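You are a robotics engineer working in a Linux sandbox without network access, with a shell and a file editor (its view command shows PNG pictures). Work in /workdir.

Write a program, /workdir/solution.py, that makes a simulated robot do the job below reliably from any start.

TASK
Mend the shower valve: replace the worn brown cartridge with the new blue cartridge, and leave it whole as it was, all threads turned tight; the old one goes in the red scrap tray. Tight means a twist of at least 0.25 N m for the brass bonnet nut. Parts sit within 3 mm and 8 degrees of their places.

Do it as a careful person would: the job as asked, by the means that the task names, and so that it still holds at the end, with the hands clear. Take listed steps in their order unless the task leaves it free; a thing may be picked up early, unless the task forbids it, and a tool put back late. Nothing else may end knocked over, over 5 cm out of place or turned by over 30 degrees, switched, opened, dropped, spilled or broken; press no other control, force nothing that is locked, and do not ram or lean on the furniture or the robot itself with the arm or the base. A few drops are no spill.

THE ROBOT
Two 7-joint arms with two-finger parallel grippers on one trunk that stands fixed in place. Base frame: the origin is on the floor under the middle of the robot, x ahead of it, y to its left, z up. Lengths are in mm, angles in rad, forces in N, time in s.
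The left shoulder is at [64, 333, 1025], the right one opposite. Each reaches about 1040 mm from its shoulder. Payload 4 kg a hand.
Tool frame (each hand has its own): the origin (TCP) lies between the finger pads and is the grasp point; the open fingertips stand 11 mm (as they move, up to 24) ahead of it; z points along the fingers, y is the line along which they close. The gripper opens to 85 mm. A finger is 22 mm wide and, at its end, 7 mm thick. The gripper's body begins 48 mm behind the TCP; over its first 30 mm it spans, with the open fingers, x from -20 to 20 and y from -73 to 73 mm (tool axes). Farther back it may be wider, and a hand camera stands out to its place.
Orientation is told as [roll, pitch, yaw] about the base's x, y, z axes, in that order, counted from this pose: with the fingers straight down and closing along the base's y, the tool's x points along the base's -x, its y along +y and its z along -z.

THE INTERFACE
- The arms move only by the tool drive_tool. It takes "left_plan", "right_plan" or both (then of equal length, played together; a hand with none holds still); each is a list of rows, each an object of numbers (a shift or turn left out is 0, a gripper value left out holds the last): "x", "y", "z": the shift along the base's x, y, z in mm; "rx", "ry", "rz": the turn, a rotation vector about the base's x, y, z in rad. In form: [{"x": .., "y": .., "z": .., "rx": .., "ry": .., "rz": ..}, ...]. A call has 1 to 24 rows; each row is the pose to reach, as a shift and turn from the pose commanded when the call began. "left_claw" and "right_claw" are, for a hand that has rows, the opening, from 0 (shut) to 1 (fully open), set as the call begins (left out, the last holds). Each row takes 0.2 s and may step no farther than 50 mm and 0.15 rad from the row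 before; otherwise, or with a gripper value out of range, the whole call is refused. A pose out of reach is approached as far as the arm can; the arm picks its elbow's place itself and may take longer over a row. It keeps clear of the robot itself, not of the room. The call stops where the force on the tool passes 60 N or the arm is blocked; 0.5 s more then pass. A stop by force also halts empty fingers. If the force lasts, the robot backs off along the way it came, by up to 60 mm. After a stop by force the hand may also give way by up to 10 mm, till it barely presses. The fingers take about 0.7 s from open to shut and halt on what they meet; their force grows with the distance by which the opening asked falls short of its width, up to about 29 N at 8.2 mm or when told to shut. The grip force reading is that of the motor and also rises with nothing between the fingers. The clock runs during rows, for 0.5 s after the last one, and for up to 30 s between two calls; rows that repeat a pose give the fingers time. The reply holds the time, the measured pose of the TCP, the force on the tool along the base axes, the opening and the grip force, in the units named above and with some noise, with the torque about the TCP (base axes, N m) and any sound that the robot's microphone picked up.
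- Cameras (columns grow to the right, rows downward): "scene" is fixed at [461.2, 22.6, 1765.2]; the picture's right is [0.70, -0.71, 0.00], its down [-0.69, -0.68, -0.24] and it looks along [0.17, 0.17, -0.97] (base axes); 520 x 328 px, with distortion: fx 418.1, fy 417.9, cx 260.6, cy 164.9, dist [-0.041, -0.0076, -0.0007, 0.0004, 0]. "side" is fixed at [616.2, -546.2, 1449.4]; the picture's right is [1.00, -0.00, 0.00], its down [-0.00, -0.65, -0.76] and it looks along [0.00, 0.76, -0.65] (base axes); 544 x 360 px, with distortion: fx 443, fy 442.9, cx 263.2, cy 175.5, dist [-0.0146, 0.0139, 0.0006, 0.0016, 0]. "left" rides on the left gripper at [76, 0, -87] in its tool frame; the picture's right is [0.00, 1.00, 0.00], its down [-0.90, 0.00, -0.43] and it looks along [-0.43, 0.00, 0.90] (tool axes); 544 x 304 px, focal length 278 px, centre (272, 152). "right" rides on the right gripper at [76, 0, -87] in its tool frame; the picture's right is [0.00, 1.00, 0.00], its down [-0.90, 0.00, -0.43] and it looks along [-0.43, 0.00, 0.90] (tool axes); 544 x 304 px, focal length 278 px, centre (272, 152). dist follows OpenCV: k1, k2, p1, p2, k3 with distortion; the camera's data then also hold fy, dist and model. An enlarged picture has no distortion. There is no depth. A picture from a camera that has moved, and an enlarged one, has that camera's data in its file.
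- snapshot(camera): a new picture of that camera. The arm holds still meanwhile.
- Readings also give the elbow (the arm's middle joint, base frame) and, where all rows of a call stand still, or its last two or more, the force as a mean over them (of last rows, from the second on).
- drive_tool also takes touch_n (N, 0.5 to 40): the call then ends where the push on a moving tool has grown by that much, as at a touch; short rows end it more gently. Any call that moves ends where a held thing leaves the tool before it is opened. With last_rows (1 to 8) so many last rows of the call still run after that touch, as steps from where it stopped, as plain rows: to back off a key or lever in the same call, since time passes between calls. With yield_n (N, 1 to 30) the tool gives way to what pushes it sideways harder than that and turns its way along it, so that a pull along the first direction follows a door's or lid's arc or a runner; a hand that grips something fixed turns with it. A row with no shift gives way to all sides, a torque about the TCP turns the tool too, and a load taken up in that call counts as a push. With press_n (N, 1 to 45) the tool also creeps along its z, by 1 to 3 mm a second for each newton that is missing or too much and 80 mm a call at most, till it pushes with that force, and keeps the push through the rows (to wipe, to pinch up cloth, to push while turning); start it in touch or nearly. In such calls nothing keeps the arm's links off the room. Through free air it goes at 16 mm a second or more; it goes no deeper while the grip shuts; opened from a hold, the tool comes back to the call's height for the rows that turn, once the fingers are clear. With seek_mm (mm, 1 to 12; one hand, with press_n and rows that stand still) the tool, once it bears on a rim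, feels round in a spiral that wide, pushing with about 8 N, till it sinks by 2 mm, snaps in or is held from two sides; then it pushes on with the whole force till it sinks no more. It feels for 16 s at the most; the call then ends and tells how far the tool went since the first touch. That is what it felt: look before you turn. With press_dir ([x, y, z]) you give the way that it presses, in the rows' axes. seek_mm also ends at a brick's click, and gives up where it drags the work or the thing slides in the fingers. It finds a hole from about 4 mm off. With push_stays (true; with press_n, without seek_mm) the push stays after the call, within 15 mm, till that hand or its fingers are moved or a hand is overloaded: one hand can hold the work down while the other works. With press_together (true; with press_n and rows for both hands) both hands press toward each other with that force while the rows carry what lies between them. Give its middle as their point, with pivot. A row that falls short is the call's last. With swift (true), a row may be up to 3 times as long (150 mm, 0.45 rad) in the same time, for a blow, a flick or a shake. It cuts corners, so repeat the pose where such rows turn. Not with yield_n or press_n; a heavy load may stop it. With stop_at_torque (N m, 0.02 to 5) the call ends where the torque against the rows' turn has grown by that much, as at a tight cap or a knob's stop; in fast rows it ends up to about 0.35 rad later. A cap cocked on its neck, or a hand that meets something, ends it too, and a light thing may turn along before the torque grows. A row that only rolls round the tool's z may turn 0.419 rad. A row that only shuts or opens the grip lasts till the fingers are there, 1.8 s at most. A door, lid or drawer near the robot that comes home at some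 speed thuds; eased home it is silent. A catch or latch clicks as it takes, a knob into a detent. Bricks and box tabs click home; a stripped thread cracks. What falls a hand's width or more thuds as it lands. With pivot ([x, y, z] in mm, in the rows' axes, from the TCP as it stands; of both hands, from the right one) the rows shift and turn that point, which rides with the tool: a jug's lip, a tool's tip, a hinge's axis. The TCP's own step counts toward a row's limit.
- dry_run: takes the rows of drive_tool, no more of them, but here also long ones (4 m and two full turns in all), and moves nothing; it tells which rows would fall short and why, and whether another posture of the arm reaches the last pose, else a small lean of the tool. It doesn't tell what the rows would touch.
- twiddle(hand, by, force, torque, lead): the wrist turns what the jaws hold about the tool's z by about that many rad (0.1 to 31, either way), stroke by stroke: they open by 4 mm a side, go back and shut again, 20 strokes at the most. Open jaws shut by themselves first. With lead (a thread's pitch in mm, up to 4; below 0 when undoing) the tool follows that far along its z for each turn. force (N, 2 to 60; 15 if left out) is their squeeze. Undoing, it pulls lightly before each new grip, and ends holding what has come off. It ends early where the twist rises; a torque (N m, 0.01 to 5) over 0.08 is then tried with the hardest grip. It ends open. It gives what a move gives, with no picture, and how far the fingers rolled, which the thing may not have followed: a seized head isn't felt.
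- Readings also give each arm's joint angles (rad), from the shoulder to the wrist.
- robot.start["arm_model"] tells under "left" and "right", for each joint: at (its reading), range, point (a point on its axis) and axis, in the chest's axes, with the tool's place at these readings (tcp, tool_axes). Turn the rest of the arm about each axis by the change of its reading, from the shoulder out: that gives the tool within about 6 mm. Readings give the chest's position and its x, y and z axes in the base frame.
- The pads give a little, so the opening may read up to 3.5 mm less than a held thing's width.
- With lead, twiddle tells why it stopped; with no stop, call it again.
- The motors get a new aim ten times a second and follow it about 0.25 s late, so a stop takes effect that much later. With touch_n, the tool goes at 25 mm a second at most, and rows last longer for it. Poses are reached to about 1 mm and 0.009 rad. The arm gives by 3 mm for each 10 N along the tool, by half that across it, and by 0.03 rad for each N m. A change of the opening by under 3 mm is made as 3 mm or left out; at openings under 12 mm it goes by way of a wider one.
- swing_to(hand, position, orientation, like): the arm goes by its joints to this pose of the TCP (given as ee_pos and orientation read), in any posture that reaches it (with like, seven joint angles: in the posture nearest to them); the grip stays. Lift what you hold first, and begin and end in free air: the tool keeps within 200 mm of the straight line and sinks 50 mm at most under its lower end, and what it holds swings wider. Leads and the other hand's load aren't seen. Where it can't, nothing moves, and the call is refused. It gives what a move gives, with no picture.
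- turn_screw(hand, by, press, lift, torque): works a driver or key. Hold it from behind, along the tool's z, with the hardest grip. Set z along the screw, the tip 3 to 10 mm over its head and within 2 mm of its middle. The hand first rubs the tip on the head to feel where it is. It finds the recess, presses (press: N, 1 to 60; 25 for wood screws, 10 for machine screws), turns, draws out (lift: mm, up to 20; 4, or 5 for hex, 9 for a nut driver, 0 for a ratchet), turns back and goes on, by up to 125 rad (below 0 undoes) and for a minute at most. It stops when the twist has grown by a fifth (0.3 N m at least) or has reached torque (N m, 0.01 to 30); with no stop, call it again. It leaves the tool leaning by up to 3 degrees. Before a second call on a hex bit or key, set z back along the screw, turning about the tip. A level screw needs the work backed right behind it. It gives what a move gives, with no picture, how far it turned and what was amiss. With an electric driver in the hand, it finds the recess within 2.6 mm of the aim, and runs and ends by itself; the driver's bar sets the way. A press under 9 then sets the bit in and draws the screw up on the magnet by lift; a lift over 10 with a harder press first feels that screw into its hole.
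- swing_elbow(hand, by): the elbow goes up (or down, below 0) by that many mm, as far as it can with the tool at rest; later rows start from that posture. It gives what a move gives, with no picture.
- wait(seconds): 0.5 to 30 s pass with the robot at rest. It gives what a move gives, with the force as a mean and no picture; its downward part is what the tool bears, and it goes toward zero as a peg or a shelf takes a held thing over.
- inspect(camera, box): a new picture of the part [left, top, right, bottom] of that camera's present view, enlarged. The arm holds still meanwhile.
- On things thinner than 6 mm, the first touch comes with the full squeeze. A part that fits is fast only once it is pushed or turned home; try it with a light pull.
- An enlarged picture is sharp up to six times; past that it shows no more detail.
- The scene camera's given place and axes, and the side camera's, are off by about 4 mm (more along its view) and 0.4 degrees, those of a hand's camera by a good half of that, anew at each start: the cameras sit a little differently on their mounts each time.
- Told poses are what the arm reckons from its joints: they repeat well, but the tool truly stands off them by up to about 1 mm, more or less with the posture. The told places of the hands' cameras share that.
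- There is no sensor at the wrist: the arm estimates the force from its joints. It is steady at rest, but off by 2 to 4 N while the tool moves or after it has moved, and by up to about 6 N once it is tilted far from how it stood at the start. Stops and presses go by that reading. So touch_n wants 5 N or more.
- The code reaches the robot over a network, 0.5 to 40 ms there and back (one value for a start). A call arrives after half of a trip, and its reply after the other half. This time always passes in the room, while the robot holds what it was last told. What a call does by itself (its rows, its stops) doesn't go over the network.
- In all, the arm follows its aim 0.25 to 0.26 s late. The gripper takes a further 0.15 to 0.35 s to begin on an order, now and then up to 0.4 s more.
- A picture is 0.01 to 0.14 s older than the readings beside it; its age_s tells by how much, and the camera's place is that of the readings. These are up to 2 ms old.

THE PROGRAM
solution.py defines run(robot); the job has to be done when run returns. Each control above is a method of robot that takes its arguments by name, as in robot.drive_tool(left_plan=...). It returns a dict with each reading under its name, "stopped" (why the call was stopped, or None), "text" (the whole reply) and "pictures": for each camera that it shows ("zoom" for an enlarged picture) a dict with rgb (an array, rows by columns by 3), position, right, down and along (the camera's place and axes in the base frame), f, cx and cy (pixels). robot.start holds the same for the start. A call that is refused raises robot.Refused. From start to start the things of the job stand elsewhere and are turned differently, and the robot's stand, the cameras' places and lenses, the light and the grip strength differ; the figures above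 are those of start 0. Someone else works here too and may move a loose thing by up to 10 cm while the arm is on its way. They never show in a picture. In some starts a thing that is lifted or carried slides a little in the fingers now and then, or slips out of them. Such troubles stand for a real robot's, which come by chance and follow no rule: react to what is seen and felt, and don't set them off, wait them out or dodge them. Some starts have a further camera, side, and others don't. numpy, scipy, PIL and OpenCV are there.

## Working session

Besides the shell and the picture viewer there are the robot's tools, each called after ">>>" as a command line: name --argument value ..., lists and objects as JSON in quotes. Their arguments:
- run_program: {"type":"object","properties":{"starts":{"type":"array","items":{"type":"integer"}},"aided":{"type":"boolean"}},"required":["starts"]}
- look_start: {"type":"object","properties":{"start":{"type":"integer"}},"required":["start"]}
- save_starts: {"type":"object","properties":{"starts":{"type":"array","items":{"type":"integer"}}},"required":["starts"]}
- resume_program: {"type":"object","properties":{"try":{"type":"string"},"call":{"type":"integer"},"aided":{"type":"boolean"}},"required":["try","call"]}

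Start 0 reads:
clock: 0.0
left_ee_pos: [408.8, 357.3, 1161.9]
left_orientation: [-0.002, -0.002, -0.002]
left_force: [-0.3, -0.3, -0.2]
left_ft_torque: [0.01, -0.03, 0.0]
left_grip_width: 85.2
left_grip_force: 0.0
left_joint angles: [0.941, 0.131, 1.208, 1.424, -0.124, 1.669, -2.889]
left_elbow: [103.9, 286.0, 1440.9]
right_ee_pos: [374.4, -41.7, 1119.7]
right_orientation: [0.002, -0.003, 0.002]
right_force: [-0.2, 0.0, 0.1]
right_ft_torque: [0.01, -0.04, -0.01]
right_grip_width: 85.2
right_grip_force: 0.0
right_joint angles: [0.744, 0.267, 0.005, 1.309, 0.0, 1.562, 2.405]
right_elbow: [145.1, -259.0, 1431.0]
chest position: [0.1, -0.1, 1024.6]
chest axes: [[1.0, 0.0, 0.0], [0.0, 1.0, 0.0], [0.0, 0.0, 1.0]]
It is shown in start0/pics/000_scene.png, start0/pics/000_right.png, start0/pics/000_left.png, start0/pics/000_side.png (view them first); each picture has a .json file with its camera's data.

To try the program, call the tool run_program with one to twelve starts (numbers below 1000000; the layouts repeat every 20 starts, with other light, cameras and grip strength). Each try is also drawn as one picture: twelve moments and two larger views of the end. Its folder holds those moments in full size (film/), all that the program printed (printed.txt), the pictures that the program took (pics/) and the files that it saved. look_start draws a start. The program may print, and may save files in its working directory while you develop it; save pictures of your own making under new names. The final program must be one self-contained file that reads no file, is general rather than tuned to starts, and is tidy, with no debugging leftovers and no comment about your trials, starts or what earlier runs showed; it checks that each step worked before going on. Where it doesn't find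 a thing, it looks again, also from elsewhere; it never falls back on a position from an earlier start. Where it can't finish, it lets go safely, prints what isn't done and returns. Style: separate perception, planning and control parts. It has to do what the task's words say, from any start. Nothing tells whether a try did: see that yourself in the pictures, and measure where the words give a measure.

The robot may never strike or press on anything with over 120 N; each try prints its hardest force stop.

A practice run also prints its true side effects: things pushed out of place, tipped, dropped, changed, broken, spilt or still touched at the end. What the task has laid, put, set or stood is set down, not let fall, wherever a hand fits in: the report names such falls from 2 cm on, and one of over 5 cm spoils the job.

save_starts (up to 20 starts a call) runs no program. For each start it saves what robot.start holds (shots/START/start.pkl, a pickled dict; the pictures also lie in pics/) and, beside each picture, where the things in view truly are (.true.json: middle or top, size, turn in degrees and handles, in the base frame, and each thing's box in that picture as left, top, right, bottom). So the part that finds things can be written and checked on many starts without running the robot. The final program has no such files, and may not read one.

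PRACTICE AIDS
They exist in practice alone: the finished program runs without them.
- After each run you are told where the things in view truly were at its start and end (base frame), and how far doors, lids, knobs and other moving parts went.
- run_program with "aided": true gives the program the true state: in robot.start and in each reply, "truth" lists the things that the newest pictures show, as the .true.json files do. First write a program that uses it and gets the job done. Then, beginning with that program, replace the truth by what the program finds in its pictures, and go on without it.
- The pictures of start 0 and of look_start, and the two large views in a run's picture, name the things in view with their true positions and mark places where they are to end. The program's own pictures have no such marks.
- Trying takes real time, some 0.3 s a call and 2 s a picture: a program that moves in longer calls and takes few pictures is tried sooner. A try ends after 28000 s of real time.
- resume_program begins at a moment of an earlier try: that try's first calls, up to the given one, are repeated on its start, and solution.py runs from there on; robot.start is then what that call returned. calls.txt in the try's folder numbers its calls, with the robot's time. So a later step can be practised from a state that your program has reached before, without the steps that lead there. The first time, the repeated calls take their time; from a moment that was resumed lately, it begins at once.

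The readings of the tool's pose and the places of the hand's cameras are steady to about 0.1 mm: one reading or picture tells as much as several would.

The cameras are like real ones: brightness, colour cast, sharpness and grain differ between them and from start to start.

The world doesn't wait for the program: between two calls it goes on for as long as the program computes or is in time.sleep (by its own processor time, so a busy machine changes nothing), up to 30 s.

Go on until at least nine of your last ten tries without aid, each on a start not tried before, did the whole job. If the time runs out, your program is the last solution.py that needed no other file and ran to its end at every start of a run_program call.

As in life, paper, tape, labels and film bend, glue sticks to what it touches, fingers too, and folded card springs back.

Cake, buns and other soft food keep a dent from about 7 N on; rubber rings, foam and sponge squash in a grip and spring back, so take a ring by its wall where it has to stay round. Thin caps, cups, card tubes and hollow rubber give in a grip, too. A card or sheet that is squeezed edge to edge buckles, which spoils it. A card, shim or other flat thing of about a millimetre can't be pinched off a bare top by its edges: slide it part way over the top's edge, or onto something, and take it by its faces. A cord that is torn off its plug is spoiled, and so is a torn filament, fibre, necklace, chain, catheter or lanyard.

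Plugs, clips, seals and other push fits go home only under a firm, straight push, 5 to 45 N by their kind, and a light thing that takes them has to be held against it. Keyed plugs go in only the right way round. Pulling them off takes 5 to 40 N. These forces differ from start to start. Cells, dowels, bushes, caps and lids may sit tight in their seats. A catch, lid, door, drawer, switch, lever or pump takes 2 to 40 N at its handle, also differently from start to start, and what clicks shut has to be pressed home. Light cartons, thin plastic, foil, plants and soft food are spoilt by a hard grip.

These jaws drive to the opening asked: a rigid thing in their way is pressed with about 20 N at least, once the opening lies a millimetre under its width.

```bash
cd /workdir; ls -laR . | head -50; cat start0/pics/*.json; nproc; free -g; python3 -V
```

```text
.:
total 16
drwxr-xr-x  4 agent agent 4096 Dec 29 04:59 .
drwxr-xr-x 22 root  root  4096 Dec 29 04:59 ..
drwxr-xr-x  2 agent agent 4096 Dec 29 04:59 pics
drwxr-xr-x  3 agent agent 4096 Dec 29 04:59 start0

./pics:
total 8
drwxr-xr-x 2 agent agent 4096 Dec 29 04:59 .
drwxr-xr-x 4 agent agent 4096 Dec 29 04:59 ..

./start0:
total 12
drwxr-xr-x 3 agent agent 4096 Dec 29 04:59 .
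drwxr-xr-x 4 agent agent 4096 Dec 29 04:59 ..
drwxr-xr-x 2 agent agent 4096 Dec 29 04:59 pics

./start0/pics:
total 964
drwxr-xr-x 2 agent agent   4096 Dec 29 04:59 .
drwxr-xr-x 3 agent agent   4096 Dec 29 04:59 ..
-rw-r--r-- 1 agent agent    195 Jan  1  1970 000_left.json
-rw-r--r-- 1 agent agent 243638 Jan  1  1970 000_left.png
-rw-r--r-- 1 agent agent    191 Jan  1  1970 000_right.json
-rw-r--r-- 1 agent agent 175116 Jan  1  1970 000_right.png
-rw-r--r-- 1 agent agent    274 Jan  1  1970 000_scene.json
-rw-r--r-- 1 agent agent 263615 Jan  1  1970 000_scene.png
-rw-r--r-- 1 agent agent    271 Jan  1  1970 000_side.json
-rw-r--r-- 1 agent agent 273055 Jan  1  1970 000_side.png
{"position": [332.9, 358.5, 1248.3], "right": [0.0019, 1.0, -0.0012], "down": [0.9027, -0.0012, 0.4304], "along": [0.4304, -0.0019, -0.9027], "f": 278.4, "cx": 272.0, "cy": 152.0, "age_s": 0.027}{"position": [299.0, -43.2, 1206.8], "right": [-0.0016, 1.0, 0.001], "down": [0.9018, 0.001, 0.4323], "along": [0.4323, 0.0015, -0.9018], "f": 278.4, "cx": 272.0, "cy": 152.0, "age_s": 0.041}{"position": [461.2, 22.6, 1765.2], "right": [0.6993, -0.7148, 0.0], "down": [-0.6943, -0.6793, -0.2377], "along": [0.1699, 0.1663, -0.9713], "f": 418.1, "cx": 260.6, "cy": 164.9, "fy": 417.9, "dist": [-0.041, -0.0076, -0.0007, 0.0004, 0], "model": "radial", "age_s": 0.091}{"position": [616.2, -546.2, 1449.4], "right": [1.0, -0.001, 0.0], "down": [-0.0007, -0.6461, -0.7632], "along": [0.0008, 0.7632, -0.6461], "f": 443.0, "cx": 263.2, "cy": 175.5, "fy": 442.9, "dist": [-0.0146, 0.0139, 0.0006, 0.0016, 0], "model": "radial", "age_s": 0.048}2
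               total        used        free      shared  buff/cache   available
Mem:               3           0           3           0           0           3
Swap:              0           0           0
Python 3.13.15
```

View /workdir/start0/pics/000_scene.png

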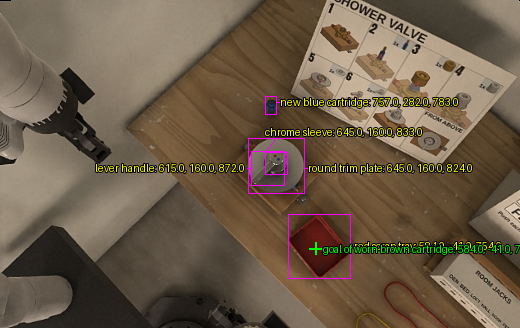

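View /workdir/start0/pics/000_side.png

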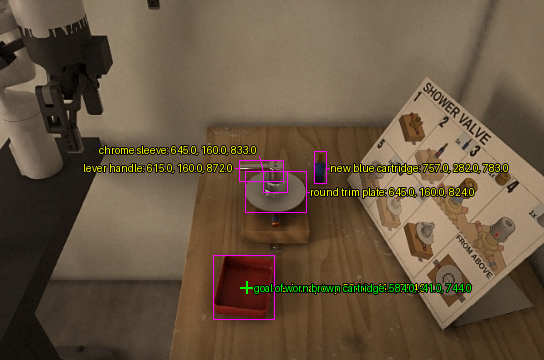

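View /workdir/start0/pics/000_right.png

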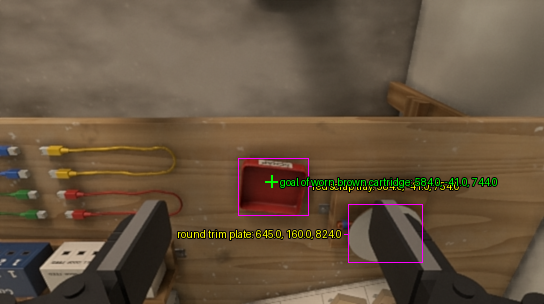

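View /workdir/start0/pics/000_left.png

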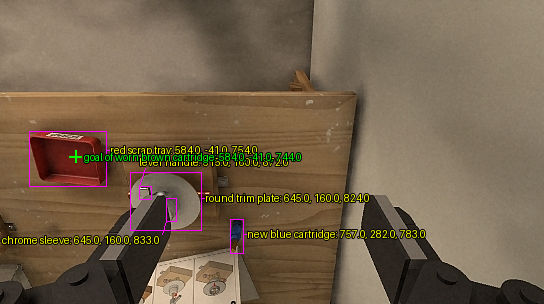

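>>> save_starts --starts '[0,1,2,3,4,5,6,7,8,9,10,11,12,13,14,15,16,17,18,19]'

```text
shots/0: start.pkl, pics/000_scene.true.json, pics/000_right.true.json, pics/000_left.true.json, pics/000_side.true.json
shots/1: start.pkl, pics/000_scene.true.json, pics/000_right.true.json, pics/000_left.true.json, pics/000_side.true.json
shots/2: start.pkl, pics/000_scene.true.json, pics/000_right.true.json, pics/000_left.true.json, pics/000_side.true.json
shots/3: start.pkl, pics/000_scene.true.json, pics/000_right.true.json, pics/000_left.true.json, pics/000_side.true.json
shots/4: start.pkl, pics/000_scene.true.json, pics/000_right.true.json, pics/000_left.true.json, pics/000_side.true.json
shots/5: start.pkl, pics/000_scene.true.json, pics/000_right.true.json, pics/000_left.true.json, pics/000_side.true.json
shots/6: start.pkl, pics/000_scene.true.json, pics/000_right.true.json, pics/000_left.true.json, pics/000_side.true.json
shots/7: start.pkl, pics/000_scene.true.json, pics/000_right.true.json, pics/000_left.true.json, pics/000_side.true.json
shots/8: start.pkl, pics/000_scene.true.json, pics/000_right.true.json, pics/000_left.true.json, pics/000_side.true.json
shots/9: start.pkl, pics/000_scene.true.json, pics/000_right.true.json, pics/000_left.true.json, pics/000_side.true.json
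shots/10: start.pkl, pics/000_scene.true.json, pics/000_right.true.json, pics/000_left.true.json, pics/000_side.true.json
shots/11: start.pkl, pics/000_scene.true.json, pics/000_right.true.json, pics/000_left.true.json, pics/000_side.true.json
shots/12: start.pkl, pics/000_scene.true.json, pics/000_right.true.json, pics/000_left.true.json, pics/000_side.true.json
shots/13: start.pkl, pics/000_scene.true.json, pics/000_right.true.json, pics/000_left.true.json, pics/000_side.true.json
shots/14: start.pkl, pics/000_scene.true.json, pics/000_right.true.json, pics/000_left.true.json, pics/000_side.true.json
shots/15: start.pkl, pics/000_scene.true.json, pics/000_right.true.json, pics/000_left.true.json, pics/000_side.true.json
shots/16: start.pkl, pics/000_scene.true.json, pics/000_right.true.json, pics/000_left.true.json, pics/000_side.true.json
shots/17: start.pkl, pics/000_scene.true.json, pics/000_right.true.json, pics/000_left.true.json, pics/000_side.true.json
shots/18: start.pkl, pics/000_scene.true.json, pics/000_right.true.json, pics/000_left.true.json, pics/000_side.true.json
shots/19: start.pkl, pics/000_scene.true.json, pics/000_right.true.json, pics/000_left.true.json, pics/000_side.true.json
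```

```bash
cd /workdir; ls shots/0 shots/0/pics; cat shots/0/pics/000_scene.true.json; echo; python3 -c "
import pickle,numpy as np
s=pickle.load(open('shots/0/start.pkl','rb'))
for k,v in s.items():
    if k=='pictures':
        for c,p in v.items(): print(c,{a:(b.shape if a=='rgb' else b) for a,b in p.items()})
    else: print(k,repr(v))
"; pip list 2>/dev/null
```

```text
shots/0:
pics
start.pkl

shots/0/pics:
000_left.json
000_left.png
000_left.true.json
000_right.json
000_right.png
000_right.true.json
000_scene.json
000_scene.png
000_scene.true.json
000_side.json
000_side.png
000_side.true.json
{"time_s": 0.0, "things": [{"name": "new blue cartridge", "centre": [757.0, 282.0, 783.0], "size": [25.0, 28.0, 86.0], "yaw": -133.0, "tilt": 0, "foot_top_z": [740.0, 826.0], "box": [265, 96, 276, 114]}, {"name": "chrome sleeve", "centre": [645.0, 160.0, 833.0], "size": [56.0, 56.0, 46.0], "yaw": -90.0, "tilt": 0, "foot_top_z": [810.0, 856.0], "box": [265, 152, 287, 174]}, {"name": "round trim plate", "centre": [645.0, 160.0, 824.0], "size": [126.0, 126.0, 20.0], "yaw": -90.0, "tilt": 0, "foot_top_z": [814.0, 834.0], "box": [248, 138, 304, 193]}, {"name": "lever handle", "centre": [615.0, 160.0, 872.0], "size": [32.0, 91.0, 30.0], "yaw": -90.0, "tilt": 2, "foot_top_z": [856.0, 889.0], "box": [251, 151, 284, 185]}, {"name": "shower scrap", "top": [584.0, -41.0, 744.0], "size": [114.0, 94.0], "yaw": -97.0}, {"name": "red scrap tray", "centre": [584.0, -41.0, 754.0], "size": [120.0, 100.0, 28.0], "yaw": -97.0, "tilt": 0, "foot_top_z": [740.0, 768.0], "box": [288, 214, 350, 278]}]}
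stopped None
text 'clock: 0.0\nleft_ee_pos: [408.8, 357.3, 1161.9]\nleft_orientation: [-0.002, -0.002, -0.002]\nleft_force: [-0.3, -0.3, -0.2]\nleft_ft_torque: [0.01, -0.03, 0.0]\nleft_grip_width: 85.2\nleft_grip_force: 0.0\nleft_joint angles: [0.941, 0.131, 1.208, 1.424, -0.124, 1.669, -2.889]\nleft_elbow: [103.9, 286.0, 1440.9]\nright_ee_pos: [374.4, -41.7, 1119.7]\nright_orientation: [0.002, -0.003, 0.002]\nright_force: [-0.2, 0.0, 0.1]\nright_ft_torque: [0.01, -0.04, -0.01]\nright_grip_width: 85.2\nright_grip_force: 0.0\nright_joint angles: [0.744, 0.267, 0.005, 1.309, 0.0, 1.562, 2.405]\nright_elbow: [145.1, -259.0, 1431.0]\nchest position: [0.1, -0.1, 1024.6]\nchest axes: [[1.0, 0.0, 0.0], [0.0, 1.0, 0.0], [0.0, 0.0, 1.0]]'
clock 0.0
left_ee_pos [408.8, 357.3, 1161.9]
left_orientation [-0.002, -0.002, -0.002]
left_force [-0.3, -0.3, -0.2]
left_ft_torque [0.01, -0.03, 0.0]
left_grip_width 85.2
left_grip_force 0.0
left_joint angles [0.941, 0.131, 1.208, 1.424, -0.124, 1.669, -2.889]
left_elbow [103.9, 286.0, 1440.9]
right_ee_pos [374.4, -41.7, 1119.7]
right_orientation [0.002, -0.003, 0.002]
right_force [-0.2, 0.0, 0.1]
right_ft_torque [0.01, -0.04, -0.01]
right_grip_width 85.2
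right_grip_force 0.0
right_joint angles [0.744, 0.267, 0.005, 1.309, 0.0, 1.562, 2.405]
right_elbow [145.1, -259.0, 1431.0]
chest position [0.1, -0.1, 1024.6]
chest axes [[1.0, 0.0, 0.0], [0.0, 1.0, 0.0], [0.0, 0.0, 1.0]]
scene {'position': array([ 461.2,   22.6, 1765.2]), 'right': array([ 0.6993, -0.7148,  0.    ]), 'down': array([-0.6943, -0.6793, -0.2377]), 'along': array([ 0.1699,  0.1663, -0.9713]), 'f': 418.1, 'cx': 260.6, 'cy': 164.9, 'fy': 417.9, 'dist': array([-0.041 , -0.0076, -0.0007,  0.0004,  0.    ]), 'model': 'radial', 'age_s': 0.091, 'rgb': (328, 520, 3)}
right {'position': array([ 299. ,  -43.2, 1206.8]), 'right': array([-0.0016,  1.    ,  0.001 ]), 'down': array([0.9018, 0.001 , 0.4323]), 'along': array([ 0.4323,  0.0015, -0.9018]), 'f': 278.4, 'cx': 272.0, 'cy': 152.0, 'age_s': 0.041, 'rgb': (304, 544, 3)}
left {'position': array([ 332.9,  358.5, 1248.3]), 'right': array([ 0.0019,  1.    , -0.0012]), 'down': array([ 0.9027, -0.0012,  0.4304]), 'along': array([ 0.4304, -0.0019, -0.9027]), 'f': 278.4, 'cx': 272.0, 'cy': 152.0, 'age_s': 0.027, 'rgb': (304, 544, 3)}
side {'position': array([ 616.2, -546.2, 1449.4]), 'right': array([ 1.   , -0.001,  0.   ]), 'down': array([-7.000e-04, -6.461e-01, -7.632e-01]), 'along': array([ 0.0008,  0.7632, -0.6461]), 'f': 443.0, 'cx': 263.2, 'cy': 175.5, 'fy': 442.9, 'dist': array([-0.0146,  0.0139,  0.0006,  0.0016,  0.    ]), 'model': 'radial', 'age_s': 0.048, 'rgb': (360, 544, 3)}
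arm_model {'left': {'at': [0.94126, 0.13142, 1.20759, 1.42436, -0.12462, 1.66836, -2.88852], 'range': [[-3.05433, 3.05433], [-2.19911, 2.19911], [-3.05433, 3.05433], [0.03491, 2.53073], [-3.05433, 3.05433], [-2.04204, 2.04204], [-3.05433, 3.05433]], 'point': [[60.0, 330.0, -128.4], [64.3, 333.2, 0.0], [85.7, 314.6, 208.6], [103.6, 286.3, 416.4], [306.1, 331.7, 436.1], [408.3, 357.7, 446.6], [408.6, 357.4, 279.1]], 'axis': [[0.0, 0.0, -1.0], [0.8083, 0.5887, 0.0], [0.0771, -0.1059, 0.9914], [-0.2584, 0.9582, 0.1224], [0.9639, 0.2473, 0.0986], [-0.2484, 0.9687, -0.0013], [0.0014, -0.001, -1.0]], 'slides': [False, False, False, False, False, False, False], 'tcp': [408.8, 357.3, 137.1], 'tool_axes': [[-1.0, 0.002, -0.0014], [0.002, 1.0, -0.0009], [0.0014, -0.001, -1.0]]}, 'right': {'at': [0.74438, 0.26686, 0.00576, 1.30847, 0.0, 1.56294, 2.40471], 'range': [[-3.05433, 3.05433], [-2.19911, 2.19911], [-3.05433, 3.05433], [0.03491, 2.53073], [-3.05433, 3.05433], [-2.04204, 2.04204], [-3.05433, 3.05433]], 'point': [[60.0, -330.0, -128.4], [63.6, -334.0, 0.0], [108.8, -301.1, 202.9], [145.3, -258.8, 405.9], [295.1, -113.7, 404.9], [373.3, -42.2, 404.4], [373.8, -41.9, 237.0]], 'axis': [[0.0, 0.0, 1.0], [-0.6775, 0.7355, 0.0], [-0.194, -0.1787, -0.9646], [-0.6734, 0.7393, -0.0015], [-0.7393, -0.6734, 0.0045], [-0.6734, 0.7393, -0.0015], [-0.0036, -0.0012, 1.0]], 'slides': [False, False, False, False, False, False, False], 'tcp': [374.3, -41.7, 94.9], 'tool_axes': [[-1.0, -0.0018, -0.0036], [-0.0018, 1.0, 0.0012], [0.0036, 0.0012, -1.0]]}}
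```

```bash
cd /workdir; python3 -c "
import pickle,json,glob,numpy as np
for i in range(20):
    s=pickle.load(open(f'shots/{i}/start.pkl','rb'))
    print(i,list(s['pictures']),s['left_ee_pos'],s['right_ee_pos'],s['chest position'] if 'chest position' in s else '', s['pictures']['scene']['position'],s['pictures']['scene']['rgb'].shape,s['pictures']['left']['rgb'].shape,s['pictures']['left']['f'])
    seen={}
    for f in glob.glob(f'shots/{i}/pics/*.true.json'):
        d=json.load(open(f))
        for t in (d if isinstance(d,list) else d.get('things',d)):
            seen[t['name']]={k:v for k,v in t.items() if k not in('name','box')}
    for k,v in sorted(seen.items()): print('    ',k,v)
"
```

```text
0 ['scene', 'right', 'left', 'side'] [408.8, 357.3, 1161.9] [374.4, -41.7, 1119.7] [0.1, -0.1, 1024.6] [ 461.2   22.6 1765.2] (328, 520, 3) (304, 544, 3) 278.4
     chrome sleeve {'centre': [645.0, 160.0, 833.0], 'size': [56.0, 56.0, 46.0], 'yaw': -90.0, 'tilt': 0, 'foot_top_z': [810.0, 856.0]}
     lever handle {'centre': [615.0, 160.0, 872.0], 'size': [32.0, 91.0, 30.0], 'yaw': -90.0, 'tilt': 2, 'foot_top_z': [856.0, 889.0]}
     new blue cartridge {'centre': [757.0, 282.0, 783.0], 'size': [25.0, 28.0, 86.0], 'yaw': -133.0, 'tilt': 0, 'foot_top_z': [740.0, 826.0]}
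     red scrap tray {'centre': [584.0, -41.0, 754.0], 'size': [120.0, 100.0, 28.0], 'yaw': -97.0, 'tilt': 0, 'foot_top_z': [740.0, 768.0]}
     round trim plate {'centre': [645.0, 160.0, 824.0], 'size': [126.0, 126.0, 20.0], 'yaw': -90.0, 'tilt': 0, 'foot_top_z': [814.0, 834.0]}
     shower scrap {'top': [584.0, -41.0, 744.0], 'size': [114.0, 94.0], 'yaw': -97.0}
1 ['scene', 'right', 'left', 'side'] [395.4, 234.8, 1117.8] [454.2, -73.1, 1101.6] [0.1, 0.0, 1024.9] [ 220.5   21.3 1697.1] (328, 520, 3) (304, 544, 3) 278.4
     chrome sleeve {'centre': [545.0, 110.0, 833.0], 'size': [56.0, 56.0, 46.0], 'yaw': -90.0, 'tilt': 0, 'foot_top_z': [810.0, 856.0]}
     lever handle {'centre': [515.0, 110.0, 872.0], 'size': [32.0, 91.0, 30.0], 'yaw': -90.0, 'tilt': 2, 'foot_top_z': [856.0, 889.0]}
     new blue cartridge {'centre': [658.0, 234.0, 783.0], 'size': [25.0, 28.0, 86.0], 'yaw': 172.0, 'tilt': 0, 'foot_top_z': [740.0, 826.0]}
     red scrap tray {'centre': [488.0, -77.0, 754.0], 'size': [120.0, 100.0, 28.0], 'yaw': -110.0, 'tilt': 0, 'foot_top_z': [740.0, 768.0]}
     round trim plate {'centre': [545.0, 110.0, 824.0], 'size': [126.0, 126.0, 20.0], 'yaw': -90.0, 'tilt': 0, 'foot_top_z': [814.0, 834.0]}
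     shower scrap {'top': [488.0, -77.0, 744.0], 'size': [114.0, 94.0], 'yaw': -110.0}
2 ['scene', 'right', 'left', 'side'] [367.5, 275.8, 1163.7] [373.8, -38.9, 1034.3] [-0.2, 0.0, 1025.0] [ 440.5  245.1 1735.6] (328, 520, 3) (304, 544, 3) 278.4
     chrome sleeve {'centre': [645.0, 160.0, 833.0], 'size': [56.0, 56.0, 46.0], 'yaw': -90.0, 'tilt': 0, 'foot_top_z': [810.0, 856.0]}
     lever handle {'centre': [615.0, 160.0, 872.0], 'size': [32.0, 91.0, 30.0], 'yaw': -90.0, 'tilt': 2, 'foot_top_z': [856.0, 889.0]}
     new blue cartridge {'centre': [770.0, 185.0, 783.0], 'size': [25.0, 28.0, 86.0], 'yaw': -131.0, 'tilt': 0, 'foot_top_z': [740.0, 826.0]}
     red scrap tray {'centre': [620.0, -45.0, 754.0], 'size': [120.0, 100.0, 28.0], 'yaw': -84.0, 'tilt': 0, 'foot_top_z': [740.0, 768.0]}
     round trim plate {'centre': [645.0, 160.0, 824.0], 'size': [126.0, 126.0, 20.0], 'yaw': -90.0, 'tilt': 0, 'foot_top_z': [814.0, 834.0]}
     shower scrap {'top': [620.0, -45.0, 744.0], 'size': [114.0, 94.0], 'yaw': -84.0}
     yellow patch cord {'centre': [535.0, -311.0, 743.0], 'corners': [[551.0, -229.0, 742.0], [512.0, -230.0, 742.0], [511.0, -411.0, 746.0], [559.0, -411.0, 746.0]], 'top_z': 746.0}
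3 ['scene', 'right', 'left', 'side'] [399.5, 227.9, 1161.6] [445.1, -114.8, 1117.5] [0.0, -0.2, 1024.8] [ 349.6   16.5 1706.6] (328, 520, 3) (304, 544, 3) 278.4
     chrome sleeve {'centre': [545.0, 110.0, 833.0], 'size': [56.0, 56.0, 46.0], 'yaw': -90.0, 'tilt': 0, 'foot_top_z': [810.0, 856.0]}
     lever handle {'centre': [515.0, 110.0, 872.0], 'size': [32.0, 91.0, 30.0], 'yaw': -90.0, 'tilt': 2, 'foot_top_z': [856.0, 889.0]}
     new blue cartridge {'centre': [640.0, 257.0, 783.0], 'size': [25.0, 28.0, 86.0], 'yaw': 35.0, 'tilt': 0, 'foot_top_z': [740.0, 826.0]}
     red scrap tray {'centre': [586.0, -139.0, 754.0], 'size': [120.0, 100.0, 28.0], 'yaw': -100.0, 'tilt': 0, 'foot_top_z': [740.0, 768.0]}
     round trim plate {'centre': [545.0, 110.0, 824.0], 'size': [126.0, 126.0, 20.0], 'yaw': -90.0, 'tilt': 0, 'foot_top_z': [814.0, 834.0]}
     shower scrap {'top': [586.0, -139.0, 744.0], 'size': [114.0, 94.0], 'yaw': -100.0}
     yellow patch cord {'centre': [435.0, -361.0, 743.0], 'corners': [[451.0, -279.0, 742.0], [412.0, -280.0, 742.0], [411.0, -461.0, 746.0], [459.0, -461.0, 746.0]], 'top_z': 746.0}
4 ['scene', 'right', 'left', 'side'] [435.6, 323.9, 1095.1] [372.9, -48.9, 1151.0] [0.0, -0.0, 1024.8] [ 243.   253.2 1714.1] (328, 520, 3) (304, 544, 3) 278.4
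     chrome sleeve {'centre': [495.0, 160.0, 833.0], 'size': [56.0, 56.0, 46.0], 'yaw': -90.0, 'tilt': 0, 'foot_top_z': [810.0, 856.0]}
     lever handle {'centre': [465.0, 160.0, 872.0], 'size': [32.0, 91.0, 30.0], 'yaw': -90.0, 'tilt': 2, 'foot_top_z': [856.0, 889.0]}
     new blue cartridge {'centre': [618.0, 253.0, 783.0], 'size': [25.0, 28.0, 86.0], 'yaw': 171.0, 'tilt': 0, 'foot_top_z': [740.0, 826.0]}
     round trim plate {'centre': [495.0, 160.0, 824.0], 'size': [126.0, 126.0, 20.0], 'yaw': -90.0, 'tilt': 0, 'foot_top_z': [814.0, 834.0]}
     shower scrap {'top': [576.0, -43.0, 744.0], 'size': [114.0, 94.0], 'yaw': -80.0}
5 ['scene', 'right', 'left', 'side'] [413.7, 352.2, 1134.0] [453.4, -75.8, 1099.1] [0.3, 0.2, 1024.9] [ 674.8   55.3 1725.5] (328, 520, 3) (304, 544, 3) 278.4
     chrome sleeve {'centre': [545.0, 160.0, 833.0], 'size': [56.0, 56.0, 46.0], 'yaw': -90.0, 'tilt': 0, 'foot_top_z': [810.0, 856.0]}
     lever handle {'centre': [515.0, 160.0, 872.0], 'size': [32.0, 91.0, 30.0], 'yaw': -90.0, 'tilt': 2, 'foot_top_z': [856.0, 889.0]}
     new blue cartridge {'centre': [664.0, 235.0, 783.0], 'size': [25.0, 28.0, 86.0], 'yaw': 142.0, 'tilt': 0, 'foot_top_z': [740.0, 826.0]}
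     red patch cord {'centre': [530.0, -311.0, 743.0], 'corners': [[550.0, -232.0, 742.0], [510.0, -232.0, 742.0], [506.0, -411.0, 746.0], [554.0, -411.0, 746.0]], 'top_z': 746.0}
     red scrap tray {'centre': [593.0, -83.0, 754.0], 'size': [120.0, 100.0, 28.0], 'yaw': -113.0, 'tilt': 0, 'foot_top_z': [740.0, 768.0]}
     round trim plate {'centre': [545.0, 160.0, 824.0], 'size': [126.0, 126.0, 20.0], 'yaw': -90.0, 'tilt': 0, 'foot_top_z': [814.0, 834.0]}
     shower scrap {'top': [593.0, -83.0, 744.0], 'size': [114.0, 94.0], 'yaw': -113.0}
     yellow patch cord {'centre': [435.0, -311.0, 743.0], 'corners': [[451.0, -229.0, 742.0], [412.0, -230.0, 742.0], [411.0, -411.0, 746.0], [459.0, -411.0, 746.0]], 'top_z': 746.0}
6 ['scene', 'right', 'left', 'side'] [451.6, 434.8, 1134.1] [376.4, 1.9, 1034.9] [-0.0, 0.0, 1024.7] [ 419.   104.  1744.5] (328, 520, 3) (304, 544, 3) 278.4
     chrome sleeve {'centre': [445.0, 210.0, 833.0], 'size': [56.0, 56.0, 46.0], 'yaw': -90.0, 'tilt': 0, 'foot_top_z': [810.0, 856.0]}
     lever handle {'centre': [415.0, 210.0, 872.0], 'size': [32.0, 91.0, 30.0], 'yaw': -90.0, 'tilt': 2, 'foot_top_z': [856.0, 889.0]}
     new blue cartridge {'centre': [504.0, 342.0, 783.0], 'size': [25.0, 28.0, 86.0], 'yaw': -63.0, 'tilt': 0, 'foot_top_z': [740.0, 826.0]}
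     red patch cord {'centre': [430.0, -261.0, 743.0], 'corners': [[450.0, -182.0, 742.0], [410.0, -182.0, 742.0], [406.0, -361.0, 746.0], [454.0, -361.0, 746.0]], 'top_z': 746.0}
     red scrap tray {'centre': [467.0, -33.0, 754.0], 'size': [120.0, 100.0, 28.0], 'yaw': -72.0, 'tilt': 0, 'foot_top_z': [740.0, 768.0]}
     round trim plate {'centre': [445.0, 210.0, 824.0], 'size': [126.0, 126.0, 20.0], 'yaw': -90.0, 'tilt': 0, 'foot_top_z': [814.0, 834.0]}
     shower scrap {'top': [467.0, -33.0, 744.0], 'size': [114.0, 94.0], 'yaw': -72.0}
     yellow patch cord {'centre': [335.0, -261.0, 743.0], 'corners': [[351.0, -179.0, 742.0], [312.0, -180.0, 742.0], [311.0, -361.0, 746.0], [359.0, -361.0, 746.0]], 'top_z': 746.0}
7 ['scene', 'right', 'left', 'side'] [470.4, 335.8, 1064.7] [371.8, -56.4, 1153.6] [0.0, -0.1, 1024.8] [ 465.4  -58.8 1753.6] (328, 520, 3) (304, 544, 3) 278.4
     chrome sleeve {'centre': [645.0, 210.0, 833.0], 'size': [56.0, 56.0, 46.0], 'yaw': -90.0, 'tilt': 0, 'foot_top_z': [810.0, 856.0]}
     lever handle {'centre': [615.0, 210.0, 872.0], 'size': [32.0, 91.0, 30.0], 'yaw': -90.0, 'tilt': 2, 'foot_top_z': [856.0, 889.0]}
     new blue cartridge {'centre': [707.0, 416.0, 783.0], 'size': [25.0, 28.0, 86.0], 'yaw': -127.0, 'tilt': 0, 'foot_top_z': [740.0, 826.0]}
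     round trim plate {'centre': [645.0, 210.0, 824.0], 'size': [126.0, 126.0, 20.0], 'yaw': -90.0, 'tilt': 0, 'foot_top_z': [814.0, 834.0]}
     shower scrap {'top': [664.0, -19.0, 744.0], 'size': [114.0, 94.0], 'yaw': -121.0}
8 ['scene', 'right', 'left', 'side'] [464.4, 282.1, 1068.4] [360.7, -105.3, 1151.0] [0.1, 0.0, 1024.6] [ 567.9  173.9 1770. ] (328, 520, 3) (304, 544, 3) 278.4
     chrome sleeve {'centre': [645.0, 110.0, 833.0], 'size': [56.0, 56.0, 46.0], 'yaw': -90.0, 'tilt': 0, 'foot_top_z': [810.0, 856.0]}
     lever handle {'centre': [615.0, 110.0, 872.0], 'size': [32.0, 91.0, 30.0], 'yaw': -90.0, 'tilt': 2, 'foot_top_z': [856.0, 889.0]}
     new blue cartridge {'centre': [748.0, 127.0, 783.0], 'size': [25.0, 28.0, 86.0], 'yaw': 91.0, 'tilt': 0, 'foot_top_z': [740.0, 826.0]}
     round trim plate {'centre': [645.0, 110.0, 824.0], 'size': [126.0, 126.0, 20.0], 'yaw': -90.0, 'tilt': 0, 'foot_top_z': [814.0, 834.0]}
     shower scrap {'top': [604.0, -102.0, 744.0], 'size': [114.0, 94.0], 'yaw': -113.0}
9 ['scene', 'right', 'left', 'side'] [448.6, 305.4, 1092.2] [452.5, -84.3, 1056.9] [-0.0, -0.1, 1024.8] [ 165.8   23.9 1701.9] (328, 520, 3) (304, 544, 3) 278.4
     chrome sleeve {'centre': [495.0, 110.0, 833.0], 'size': [56.0, 56.0, 46.0], 'yaw': -90.0, 'tilt': 0, 'foot_top_z': [810.0, 856.0]}
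     lever handle {'centre': [465.0, 110.0, 872.0], 'size': [32.0, 91.0, 30.0], 'yaw': -90.0, 'tilt': 2, 'foot_top_z': [856.0, 889.0]}
     new blue cartridge {'centre': [603.0, 329.0, 783.0], 'size': [25.0, 28.0, 86.0], 'yaw': -40.0, 'tilt': 0, 'foot_top_z': [740.0, 826.0]}
     red patch cord {'centre': [480.0, -361.0, 743.0], 'corners': [[500.0, -282.0, 742.0], [460.0, -282.0, 742.0], [456.0, -461.0, 746.0], [504.0, -461.0, 746.0]], 'top_z': 746.0}
     red scrap tray {'centre': [515.0, -136.0, 754.0], 'size': [120.0, 100.0, 28.0], 'yaw': -70.0, 'tilt': 0, 'foot_top_z': [740.0, 768.0]}
     round trim plate {'centre': [495.0, 110.0, 824.0], 'size': [126.0, 126.0, 20.0], 'yaw': -90.0, 'tilt': 0, 'foot_top_z': [814.0, 834.0]}
     shower scrap {'top': [515.0, -136.0, 744.0], 'size': [114.0, 94.0], 'yaw': -70.0}
     valve leaflet {'centre': [737.0, 78.0, 873.0], 'size': [420.0, 193.0, 265.0], 'yaw': -93.0, 'tilt': 0, 'foot_top_z': [740.0, 1005.0]}
     yellow patch cord {'centre': [385.0, -361.0, 743.0], 'corners': [[401.0, -279.0, 742.0], [362.0, -280.0, 742.0], [361.0, -461.0, 746.0], [409.0, -461.0, 746.0]], 'top_z': 746.0}
10 ['scene', 'right', 'left', 'side'] [385.8, 250.9, 1115.5] [440.8, -131.9, 1138.1] [-0.1, -0.1, 1024.8] [ 190.1  191.6 1714.1] (328, 520, 3) (304, 544, 3) 278.4
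     chrome sleeve {'centre': [545.0, 110.0, 833.0], 'size': [56.0, 56.0, 46.0], 'yaw': -90.0, 'tilt': 0, 'foot_top_z': [810.0, 856.0]}
     lever handle {'centre': [515.0, 110.0, 872.0], 'size': [32.0, 91.0, 30.0], 'yaw': -90.0, 'tilt': 2, 'foot_top_z': [856.0, 889.0]}
     new blue cartridge {'centre': [438.0, 102.0, 783.0], 'size': [25.0, 28.0, 86.0], 'yaw': -58.0, 'tilt': 0, 'foot_top_z': [740.0, 826.0]}
     red scrap tray {'centre': [576.0, -128.0, 754.0], 'size': [120.0, 100.0, 28.0], 'yaw': -102.0, 'tilt': 0, 'foot_top_z': [740.0, 768.0]}
     round trim plate {'centre': [545.0, 110.0, 824.0], 'size': [126.0, 126.0, 20.0], 'yaw': -90.0, 'tilt': 0, 'foot_top_z': [814.0, 834.0]}
     shower scrap {'top': [576.0, -128.0, 744.0], 'size': [114.0, 94.0], 'yaw': -102.0}
11 ['scene', 'right', 'left', 'side'] [460.2, 380.9, 1109.6] [440.7, -130.3, 1085.2] [0.1, -0.1, 1024.6] [ 363.4   92.5 1725.8] (328, 520, 3) (304, 544, 3) 278.4
     chrome sleeve {'centre': [545.0, 110.0, 833.0], 'size': [56.0, 56.0, 46.0], 'yaw': -90.0, 'tilt': 0, 'foot_top_z': [810.0, 856.0]}
     lever handle {'centre': [515.0, 110.0, 872.0], 'size': [32.0, 91.0, 30.0], 'yaw': -90.0, 'tilt': 2, 'foot_top_z': [856.0, 889.0]}
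     new blue cartridge {'centre': [561.0, 297.0, 783.0], 'size': [25.0, 28.0, 86.0], 'yaw': -128.0, 'tilt': 0, 'foot_top_z': [740.0, 826.0]}
     red patch cord {'centre': [530.0, -361.0, 743.0], 'corners': [[550.0, -282.0, 742.0], [510.0, -282.0, 742.0], [506.0, -461.0, 746.0], [554.0, -461.0, 746.0]], 'top_z': 746.0}
     red scrap tray {'centre': [658.0, -75.0, 754.0], 'size': [120.0, 100.0, 28.0], 'yaw': -115.0, 'tilt': 0, 'foot_top_z': [740.0, 768.0]}
     round trim plate {'centre': [545.0, 110.0, 824.0], 'size': [126.0, 126.0, 20.0], 'yaw': -90.0, 'tilt': 0, 'foot_top_z': [814.0, 834.0]}
     shower scrap {'top': [658.0, -75.0, 744.0], 'size': [114.0, 94.0], 'yaw': -115.0}
     yellow patch cord {'centre': [435.0, -361.0, 743.0], 'corners': [[451.0, -279.0, 742.0], [412.0, -280.0, 742.0], [411.0, -461.0, 746.0], [459.0, -461.0, 746.0]], 'top_z': 746.0}
12 ['scene', 'right', 'left', 'side'] [371.2, 271.0, 1161.4] [448.6, -101.3, 1127.3] [0.2, 0.1, 1024.8] [ 573.6  200.9 1769.6] (328, 520, 3) (304, 544, 3) 278.4
     chrome sleeve {'centre': [495.0, 110.0, 833.0], 'size': [56.0, 56.0, 46.0], 'yaw': -90.0, 'tilt': 0, 'foot_top_z': [810.0, 856.0]}
     lever handle {'centre': [465.0, 110.0, 872.0], 'size': [32.0, 91.0, 30.0], 'yaw': -90.0, 'tilt': 2, 'foot_top_z': [856.0, 889.0]}
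     new blue cartridge {'centre': [624.0, 112.0, 783.0], 'size': [25.0, 28.0, 86.0], 'yaw': -154.0, 'tilt': 0, 'foot_top_z': [740.0, 826.0]}
     red scrap tray {'centre': [517.0, -134.0, 754.0], 'size': [120.0, 100.0, 28.0], 'yaw': -53.0, 'tilt': 0, 'foot_top_z': [740.0, 768.0]}
     round trim plate {'centre': [495.0, 110.0, 824.0], 'size': [126.0, 126.0, 20.0], 'yaw': -90.0, 'tilt': 0, 'foot_top_z': [814.0, 834.0]}
     shower scrap {'top': [517.0, -134.0, 744.0], 'size': [114.0, 94.0], 'yaw': -53.0}
13 ['scene', 'right', 'left', 'side'] [457.8, 292.0, 1095.1] [450.1, -97.3, 1128.1] [0.2, 0.2, 1024.8] [ 271.3   75.6 1689.4] (328, 520, 3) (304, 544, 3) 278.4
     chrome sleeve {'centre': [545.0, 110.0, 833.0], 'size': [56.0, 56.0, 46.0], 'yaw': -90.0, 'tilt': 0, 'foot_top_z': [810.0, 856.0]}
     lever handle {'centre': [515.0, 110.0, 872.0], 'size': [32.0, 91.0, 30.0], 'yaw': -90.0, 'tilt': 2, 'foot_top_z': [856.0, 889.0]}
     new blue cartridge {'centre': [591.0, 295.0, 783.0], 'size': [25.0, 28.0, 86.0], 'yaw': -83.0, 'tilt': 0, 'foot_top_z': [740.0, 826.0]}
     red scrap tray {'centre': [632.0, -112.0, 754.0], 'size': [120.0, 100.0, 28.0], 'yaw': -106.0, 'tilt': 0, 'foot_top_z': [740.0, 768.0]}
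     round trim plate {'centre': [545.0, 110.0, 824.0], 'size': [126.0, 126.0, 20.0], 'yaw': -90.0, 'tilt': 0, 'foot_top_z': [814.0, 834.0]}
     shower scrap {'top': [632.0, -112.0, 744.0], 'size': [114.0, 94.0], 'yaw': -106.0}
14 ['scene', 'right', 'left', 'side'] [385.1, 250.8, 1161.4] [451.3, -86.1, 1087.4] [-0.0, -0.1, 1024.7] [ 422.1  205.1 1718.2] (328, 520, 3) (304, 544, 3) 278.4
     chrome sleeve {'centre': [645.0, 160.0, 833.0], 'size': [56.0, 56.0, 46.0], 'yaw': -90.0, 'tilt': 0, 'foot_top_z': [810.0, 856.0]}
     lever handle {'centre': [615.0, 160.0, 872.0], 'size': [32.0, 91.0, 30.0], 'yaw': -90.0, 'tilt': 2, 'foot_top_z': [856.0, 889.0]}
     new blue cartridge {'centre': [729.0, 409.0, 783.0], 'size': [25.0, 28.0, 86.0], 'yaw': 10.0, 'tilt': 0, 'foot_top_z': [740.0, 826.0]}
     red patch cord {'centre': [630.0, -311.0, 743.0], 'corners': [[650.0, -232.0, 742.0], [610.0, -232.0, 742.0], [606.0, -411.0, 746.0], [654.0, -411.0, 746.0]], 'top_z': 746.0}
     red scrap tray {'centre': [636.0, -30.0, 754.0], 'size': [120.0, 100.0, 28.0], 'yaw': -108.0, 'tilt': 0, 'foot_top_z': [740.0, 768.0]}
     round trim plate {'centre': [645.0, 160.0, 824.0], 'size': [126.0, 126.0, 20.0], 'yaw': -90.0, 'tilt': 0, 'foot_top_z': [814.0, 834.0]}
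     shower scrap {'top': [636.0, -30.0, 744.0], 'size': [114.0, 94.0], 'yaw': -108.0}
     yellow patch cord {'centre': [535.0, -311.0, 743.0], 'corners': [[551.0, -229.0, 742.0], [512.0, -230.0, 742.0], [511.0, -411.0, 746.0], [559.0, -411.0, 746.0]], 'top_z': 746.0}
15 ['scene', 'right', 'left', 'side'] [400.7, 225.3, 1156.9] [451.8, -86.1, 1104.7] [0.1, 0.0, 1024.8] [ 656.2   -6.9 1727.6] (328, 520, 3) (304, 544, 3) 278.4
     chrome sleeve {'centre': [645.0, 110.0, 833.0], 'size': [56.0, 56.0, 46.0], 'yaw': -90.0, 'tilt': 0, 'foot_top_z': [810.0, 856.0]}
     lever handle {'centre': [615.0, 110.0, 872.0], 'size': [32.0, 91.0, 30.0], 'yaw': -90.0, 'tilt': 2, 'foot_top_z': [856.0, 889.0]}
     new blue cartridge {'centre': [754.0, 286.0, 783.0], 'size': [25.0, 28.0, 86.0], 'yaw': 67.0, 'tilt': 0, 'foot_top_z': [740.0, 826.0]}
     round trim plate {'centre': [645.0, 110.0, 824.0], 'size': [126.0, 126.0, 20.0], 'yaw': -90.0, 'tilt': 0, 'foot_top_z': [814.0, 834.0]}
     shower scrap {'top': [730.0, -72.0, 744.0], 'size': [114.0, 94.0], 'yaw': -116.0}
16 ['scene', 'right', 'left', 'side'] [415.2, 198.3, 1107.8] [451.3, -87.3, 1112.4] [-0.0, 0.0, 1024.8] [ 329.6  110.6 1712.7] (328, 520, 3) (304, 544, 3) 278.4
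     chrome sleeve {'centre': [595.0, 110.0, 833.0], 'size': [56.0, 56.0, 46.0], 'yaw': -90.0, 'tilt': 0, 'foot_top_z': [810.0, 856.0]}
     lever handle {'centre': [565.0, 110.0, 872.0], 'size': [32.0, 91.0, 30.0], 'yaw': -90.0, 'tilt': 2, 'foot_top_z': [856.0, 889.0]}
     new blue cartridge {'centre': [698.0, 121.0, 783.0], 'size': [25.0, 28.0, 86.0], 'yaw': -101.0, 'tilt': 0, 'foot_top_z': [740.0, 826.0]}
     red scrap tray {'centre': [588.0, -132.0, 754.0], 'size': [120.0, 100.0, 28.0], 'yaw': -122.0, 'tilt': 0, 'foot_top_z': [740.0, 768.0]}
     round trim plate {'centre': [595.0, 110.0, 824.0], 'size': [126.0, 126.0, 20.0], 'yaw': -90.0, 'tilt': 0, 'foot_top_z': [814.0, 834.0]}
     shower scrap {'top': [588.0, -132.0, 744.0], 'size': [114.0, 94.0], 'yaw': -122.0}
17 ['scene', 'right', 'left', 'side'] [404.0, 219.6, 1116.7] [356.2, -121.8, 1162.6] [0.0, 0.1, 1024.8] [ 164.1   -5.3 2079. ] (328, 520, 3) (304, 544, 3) 278.4
     chrome sleeve {'centre': [595.0, 110.0, 833.0], 'size': [56.0, 56.0, 46.0], 'yaw': -90.0, 'tilt': 0, 'foot_top_z': [810.0, 856.0]}
     lever handle {'centre': [565.0, 110.0, 872.0], 'size': [32.0, 91.0, 30.0], 'yaw': -90.0, 'tilt': 2, 'foot_top_z': [856.0, 889.0]}
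     new blue cartridge {'centre': [647.0, 251.0, 783.0], 'size': [25.0, 28.0, 86.0], 'yaw': -44.0, 'tilt': 0, 'foot_top_z': [740.0, 826.0]}
     round trim plate {'centre': [595.0, 110.0, 824.0], 'size': [126.0, 126.0, 20.0], 'yaw': -90.0, 'tilt': 0, 'foot_top_z': [814.0, 834.0]}
     shower scrap {'top': [530.0, -97.0, 744.0], 'size': [114.0, 94.0], 'yaw': -74.0}
18 ['scene', 'right', 'left', 'side'] [471.7, 269.5, 1073.0] [372.1, -52.9, 1158.5] [0.0, -0.0, 1024.8] [ 589.7  -41.5 1744.4] (328, 520, 3) (304, 544, 3) 278.4
     chrome sleeve {'centre': [645.0, 110.0, 833.0], 'size': [56.0, 56.0, 46.0], 'yaw': -90.0, 'tilt': 0, 'foot_top_z': [810.0, 856.0]}
     lever handle {'centre': [615.0, 110.0, 872.0], 'size': [32.0, 91.0, 30.0], 'yaw': -90.0, 'tilt': 2, 'foot_top_z': [856.0, 889.0]}
     new blue cartridge {'centre': [689.0, 298.0, 783.0], 'size': [25.0, 28.0, 86.0], 'yaw': 37.0, 'tilt': 0, 'foot_top_z': [740.0, 826.0]}
     round trim plate {'centre': [645.0, 110.0, 824.0], 'size': [126.0, 126.0, 20.0], 'yaw': -90.0, 'tilt': 0, 'foot_top_z': [814.0, 834.0]}
     shower scrap {'top': [668.0, -122.0, 744.0], 'size': [114.0, 94.0], 'yaw': -61.0}
19 ['scene', 'right', 'left', 'side'] [464.0, 352.7, 1057.0] [446.5, -110.0, 1109.2] [0.2, -0.1, 1024.9] [ 236.2   83.5 1726.3] (328, 520, 3) (304, 544, 3) 278.4
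     chrome sleeve {'centre': [545.0, 110.0, 833.0], 'size': [56.0, 56.0, 46.0], 'yaw': -90.0, 'tilt': 0, 'foot_top_z': [810.0, 856.0]}
     lever handle {'centre': [515.0, 110.0, 872.0], 'size': [32.0, 91.0, 30.0], 'yaw': -90.0, 'tilt': 2, 'foot_top_z': [856.0, 889.0]}
     new blue cartridge {'centre': [531.0, 357.0, 783.0], 'size': [25.0, 28.0, 86.0], 'yaw': -124.0, 'tilt': 0, 'foot_top_z': [740.0, 826.0]}
     red scrap tray {'centre': [525.0, -94.0, 754.0], 'size': [120.0, 100.0, 28.0], 'yaw': -106.0, 'tilt': 0, 'foot_top_z': [740.0, 768.0]}
     round trim plate {'centre': [545.0, 110.0, 824.0], 'size': [126.0, 126.0, 20.0], 'yaw': -90.0, 'tilt': 0, 'foot_top_z': [814.0, 834.0]}
     shower scrap {'top': [525.0, -94.0, 744.0], 'size': [114.0, 94.0], 'yaw': -106.0}
     yellow patch cord {'centre': [435.0, -361.0, 743.0], 'corners': [[451.0, -279.0, 742.0], [412.0, -280.0, 742.0], [411.0, -461.0, 746.0], [459.0, -461.0, 746.0]], 'top_z': 746.0}
```

```bash
cd /workdir; mkdir -p tmp; python3 -c "
import pickle,numpy as np,cv2
for cam in ['scene','side','left','right']:
    ims=[]
    for i in range(20):
        s=pickle.load(open(f'shots/{i}/start.pkl','rb'))
        im=s['pictures'][cam]['rgb'][:,:,::-1].copy()
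        cv2.putText(im,str(i),(5,25),0,0.9,(0,255,0),2)
        ims.append(im)
    sheet=np.vstack([np.hstack(ims[r*4:r*4+4]) for r in range(5)])
    cv2.imwrite(f'tmp/sheet_{cam}.jpg',sheet,[1,90])
"
```

```text
(no output)
```

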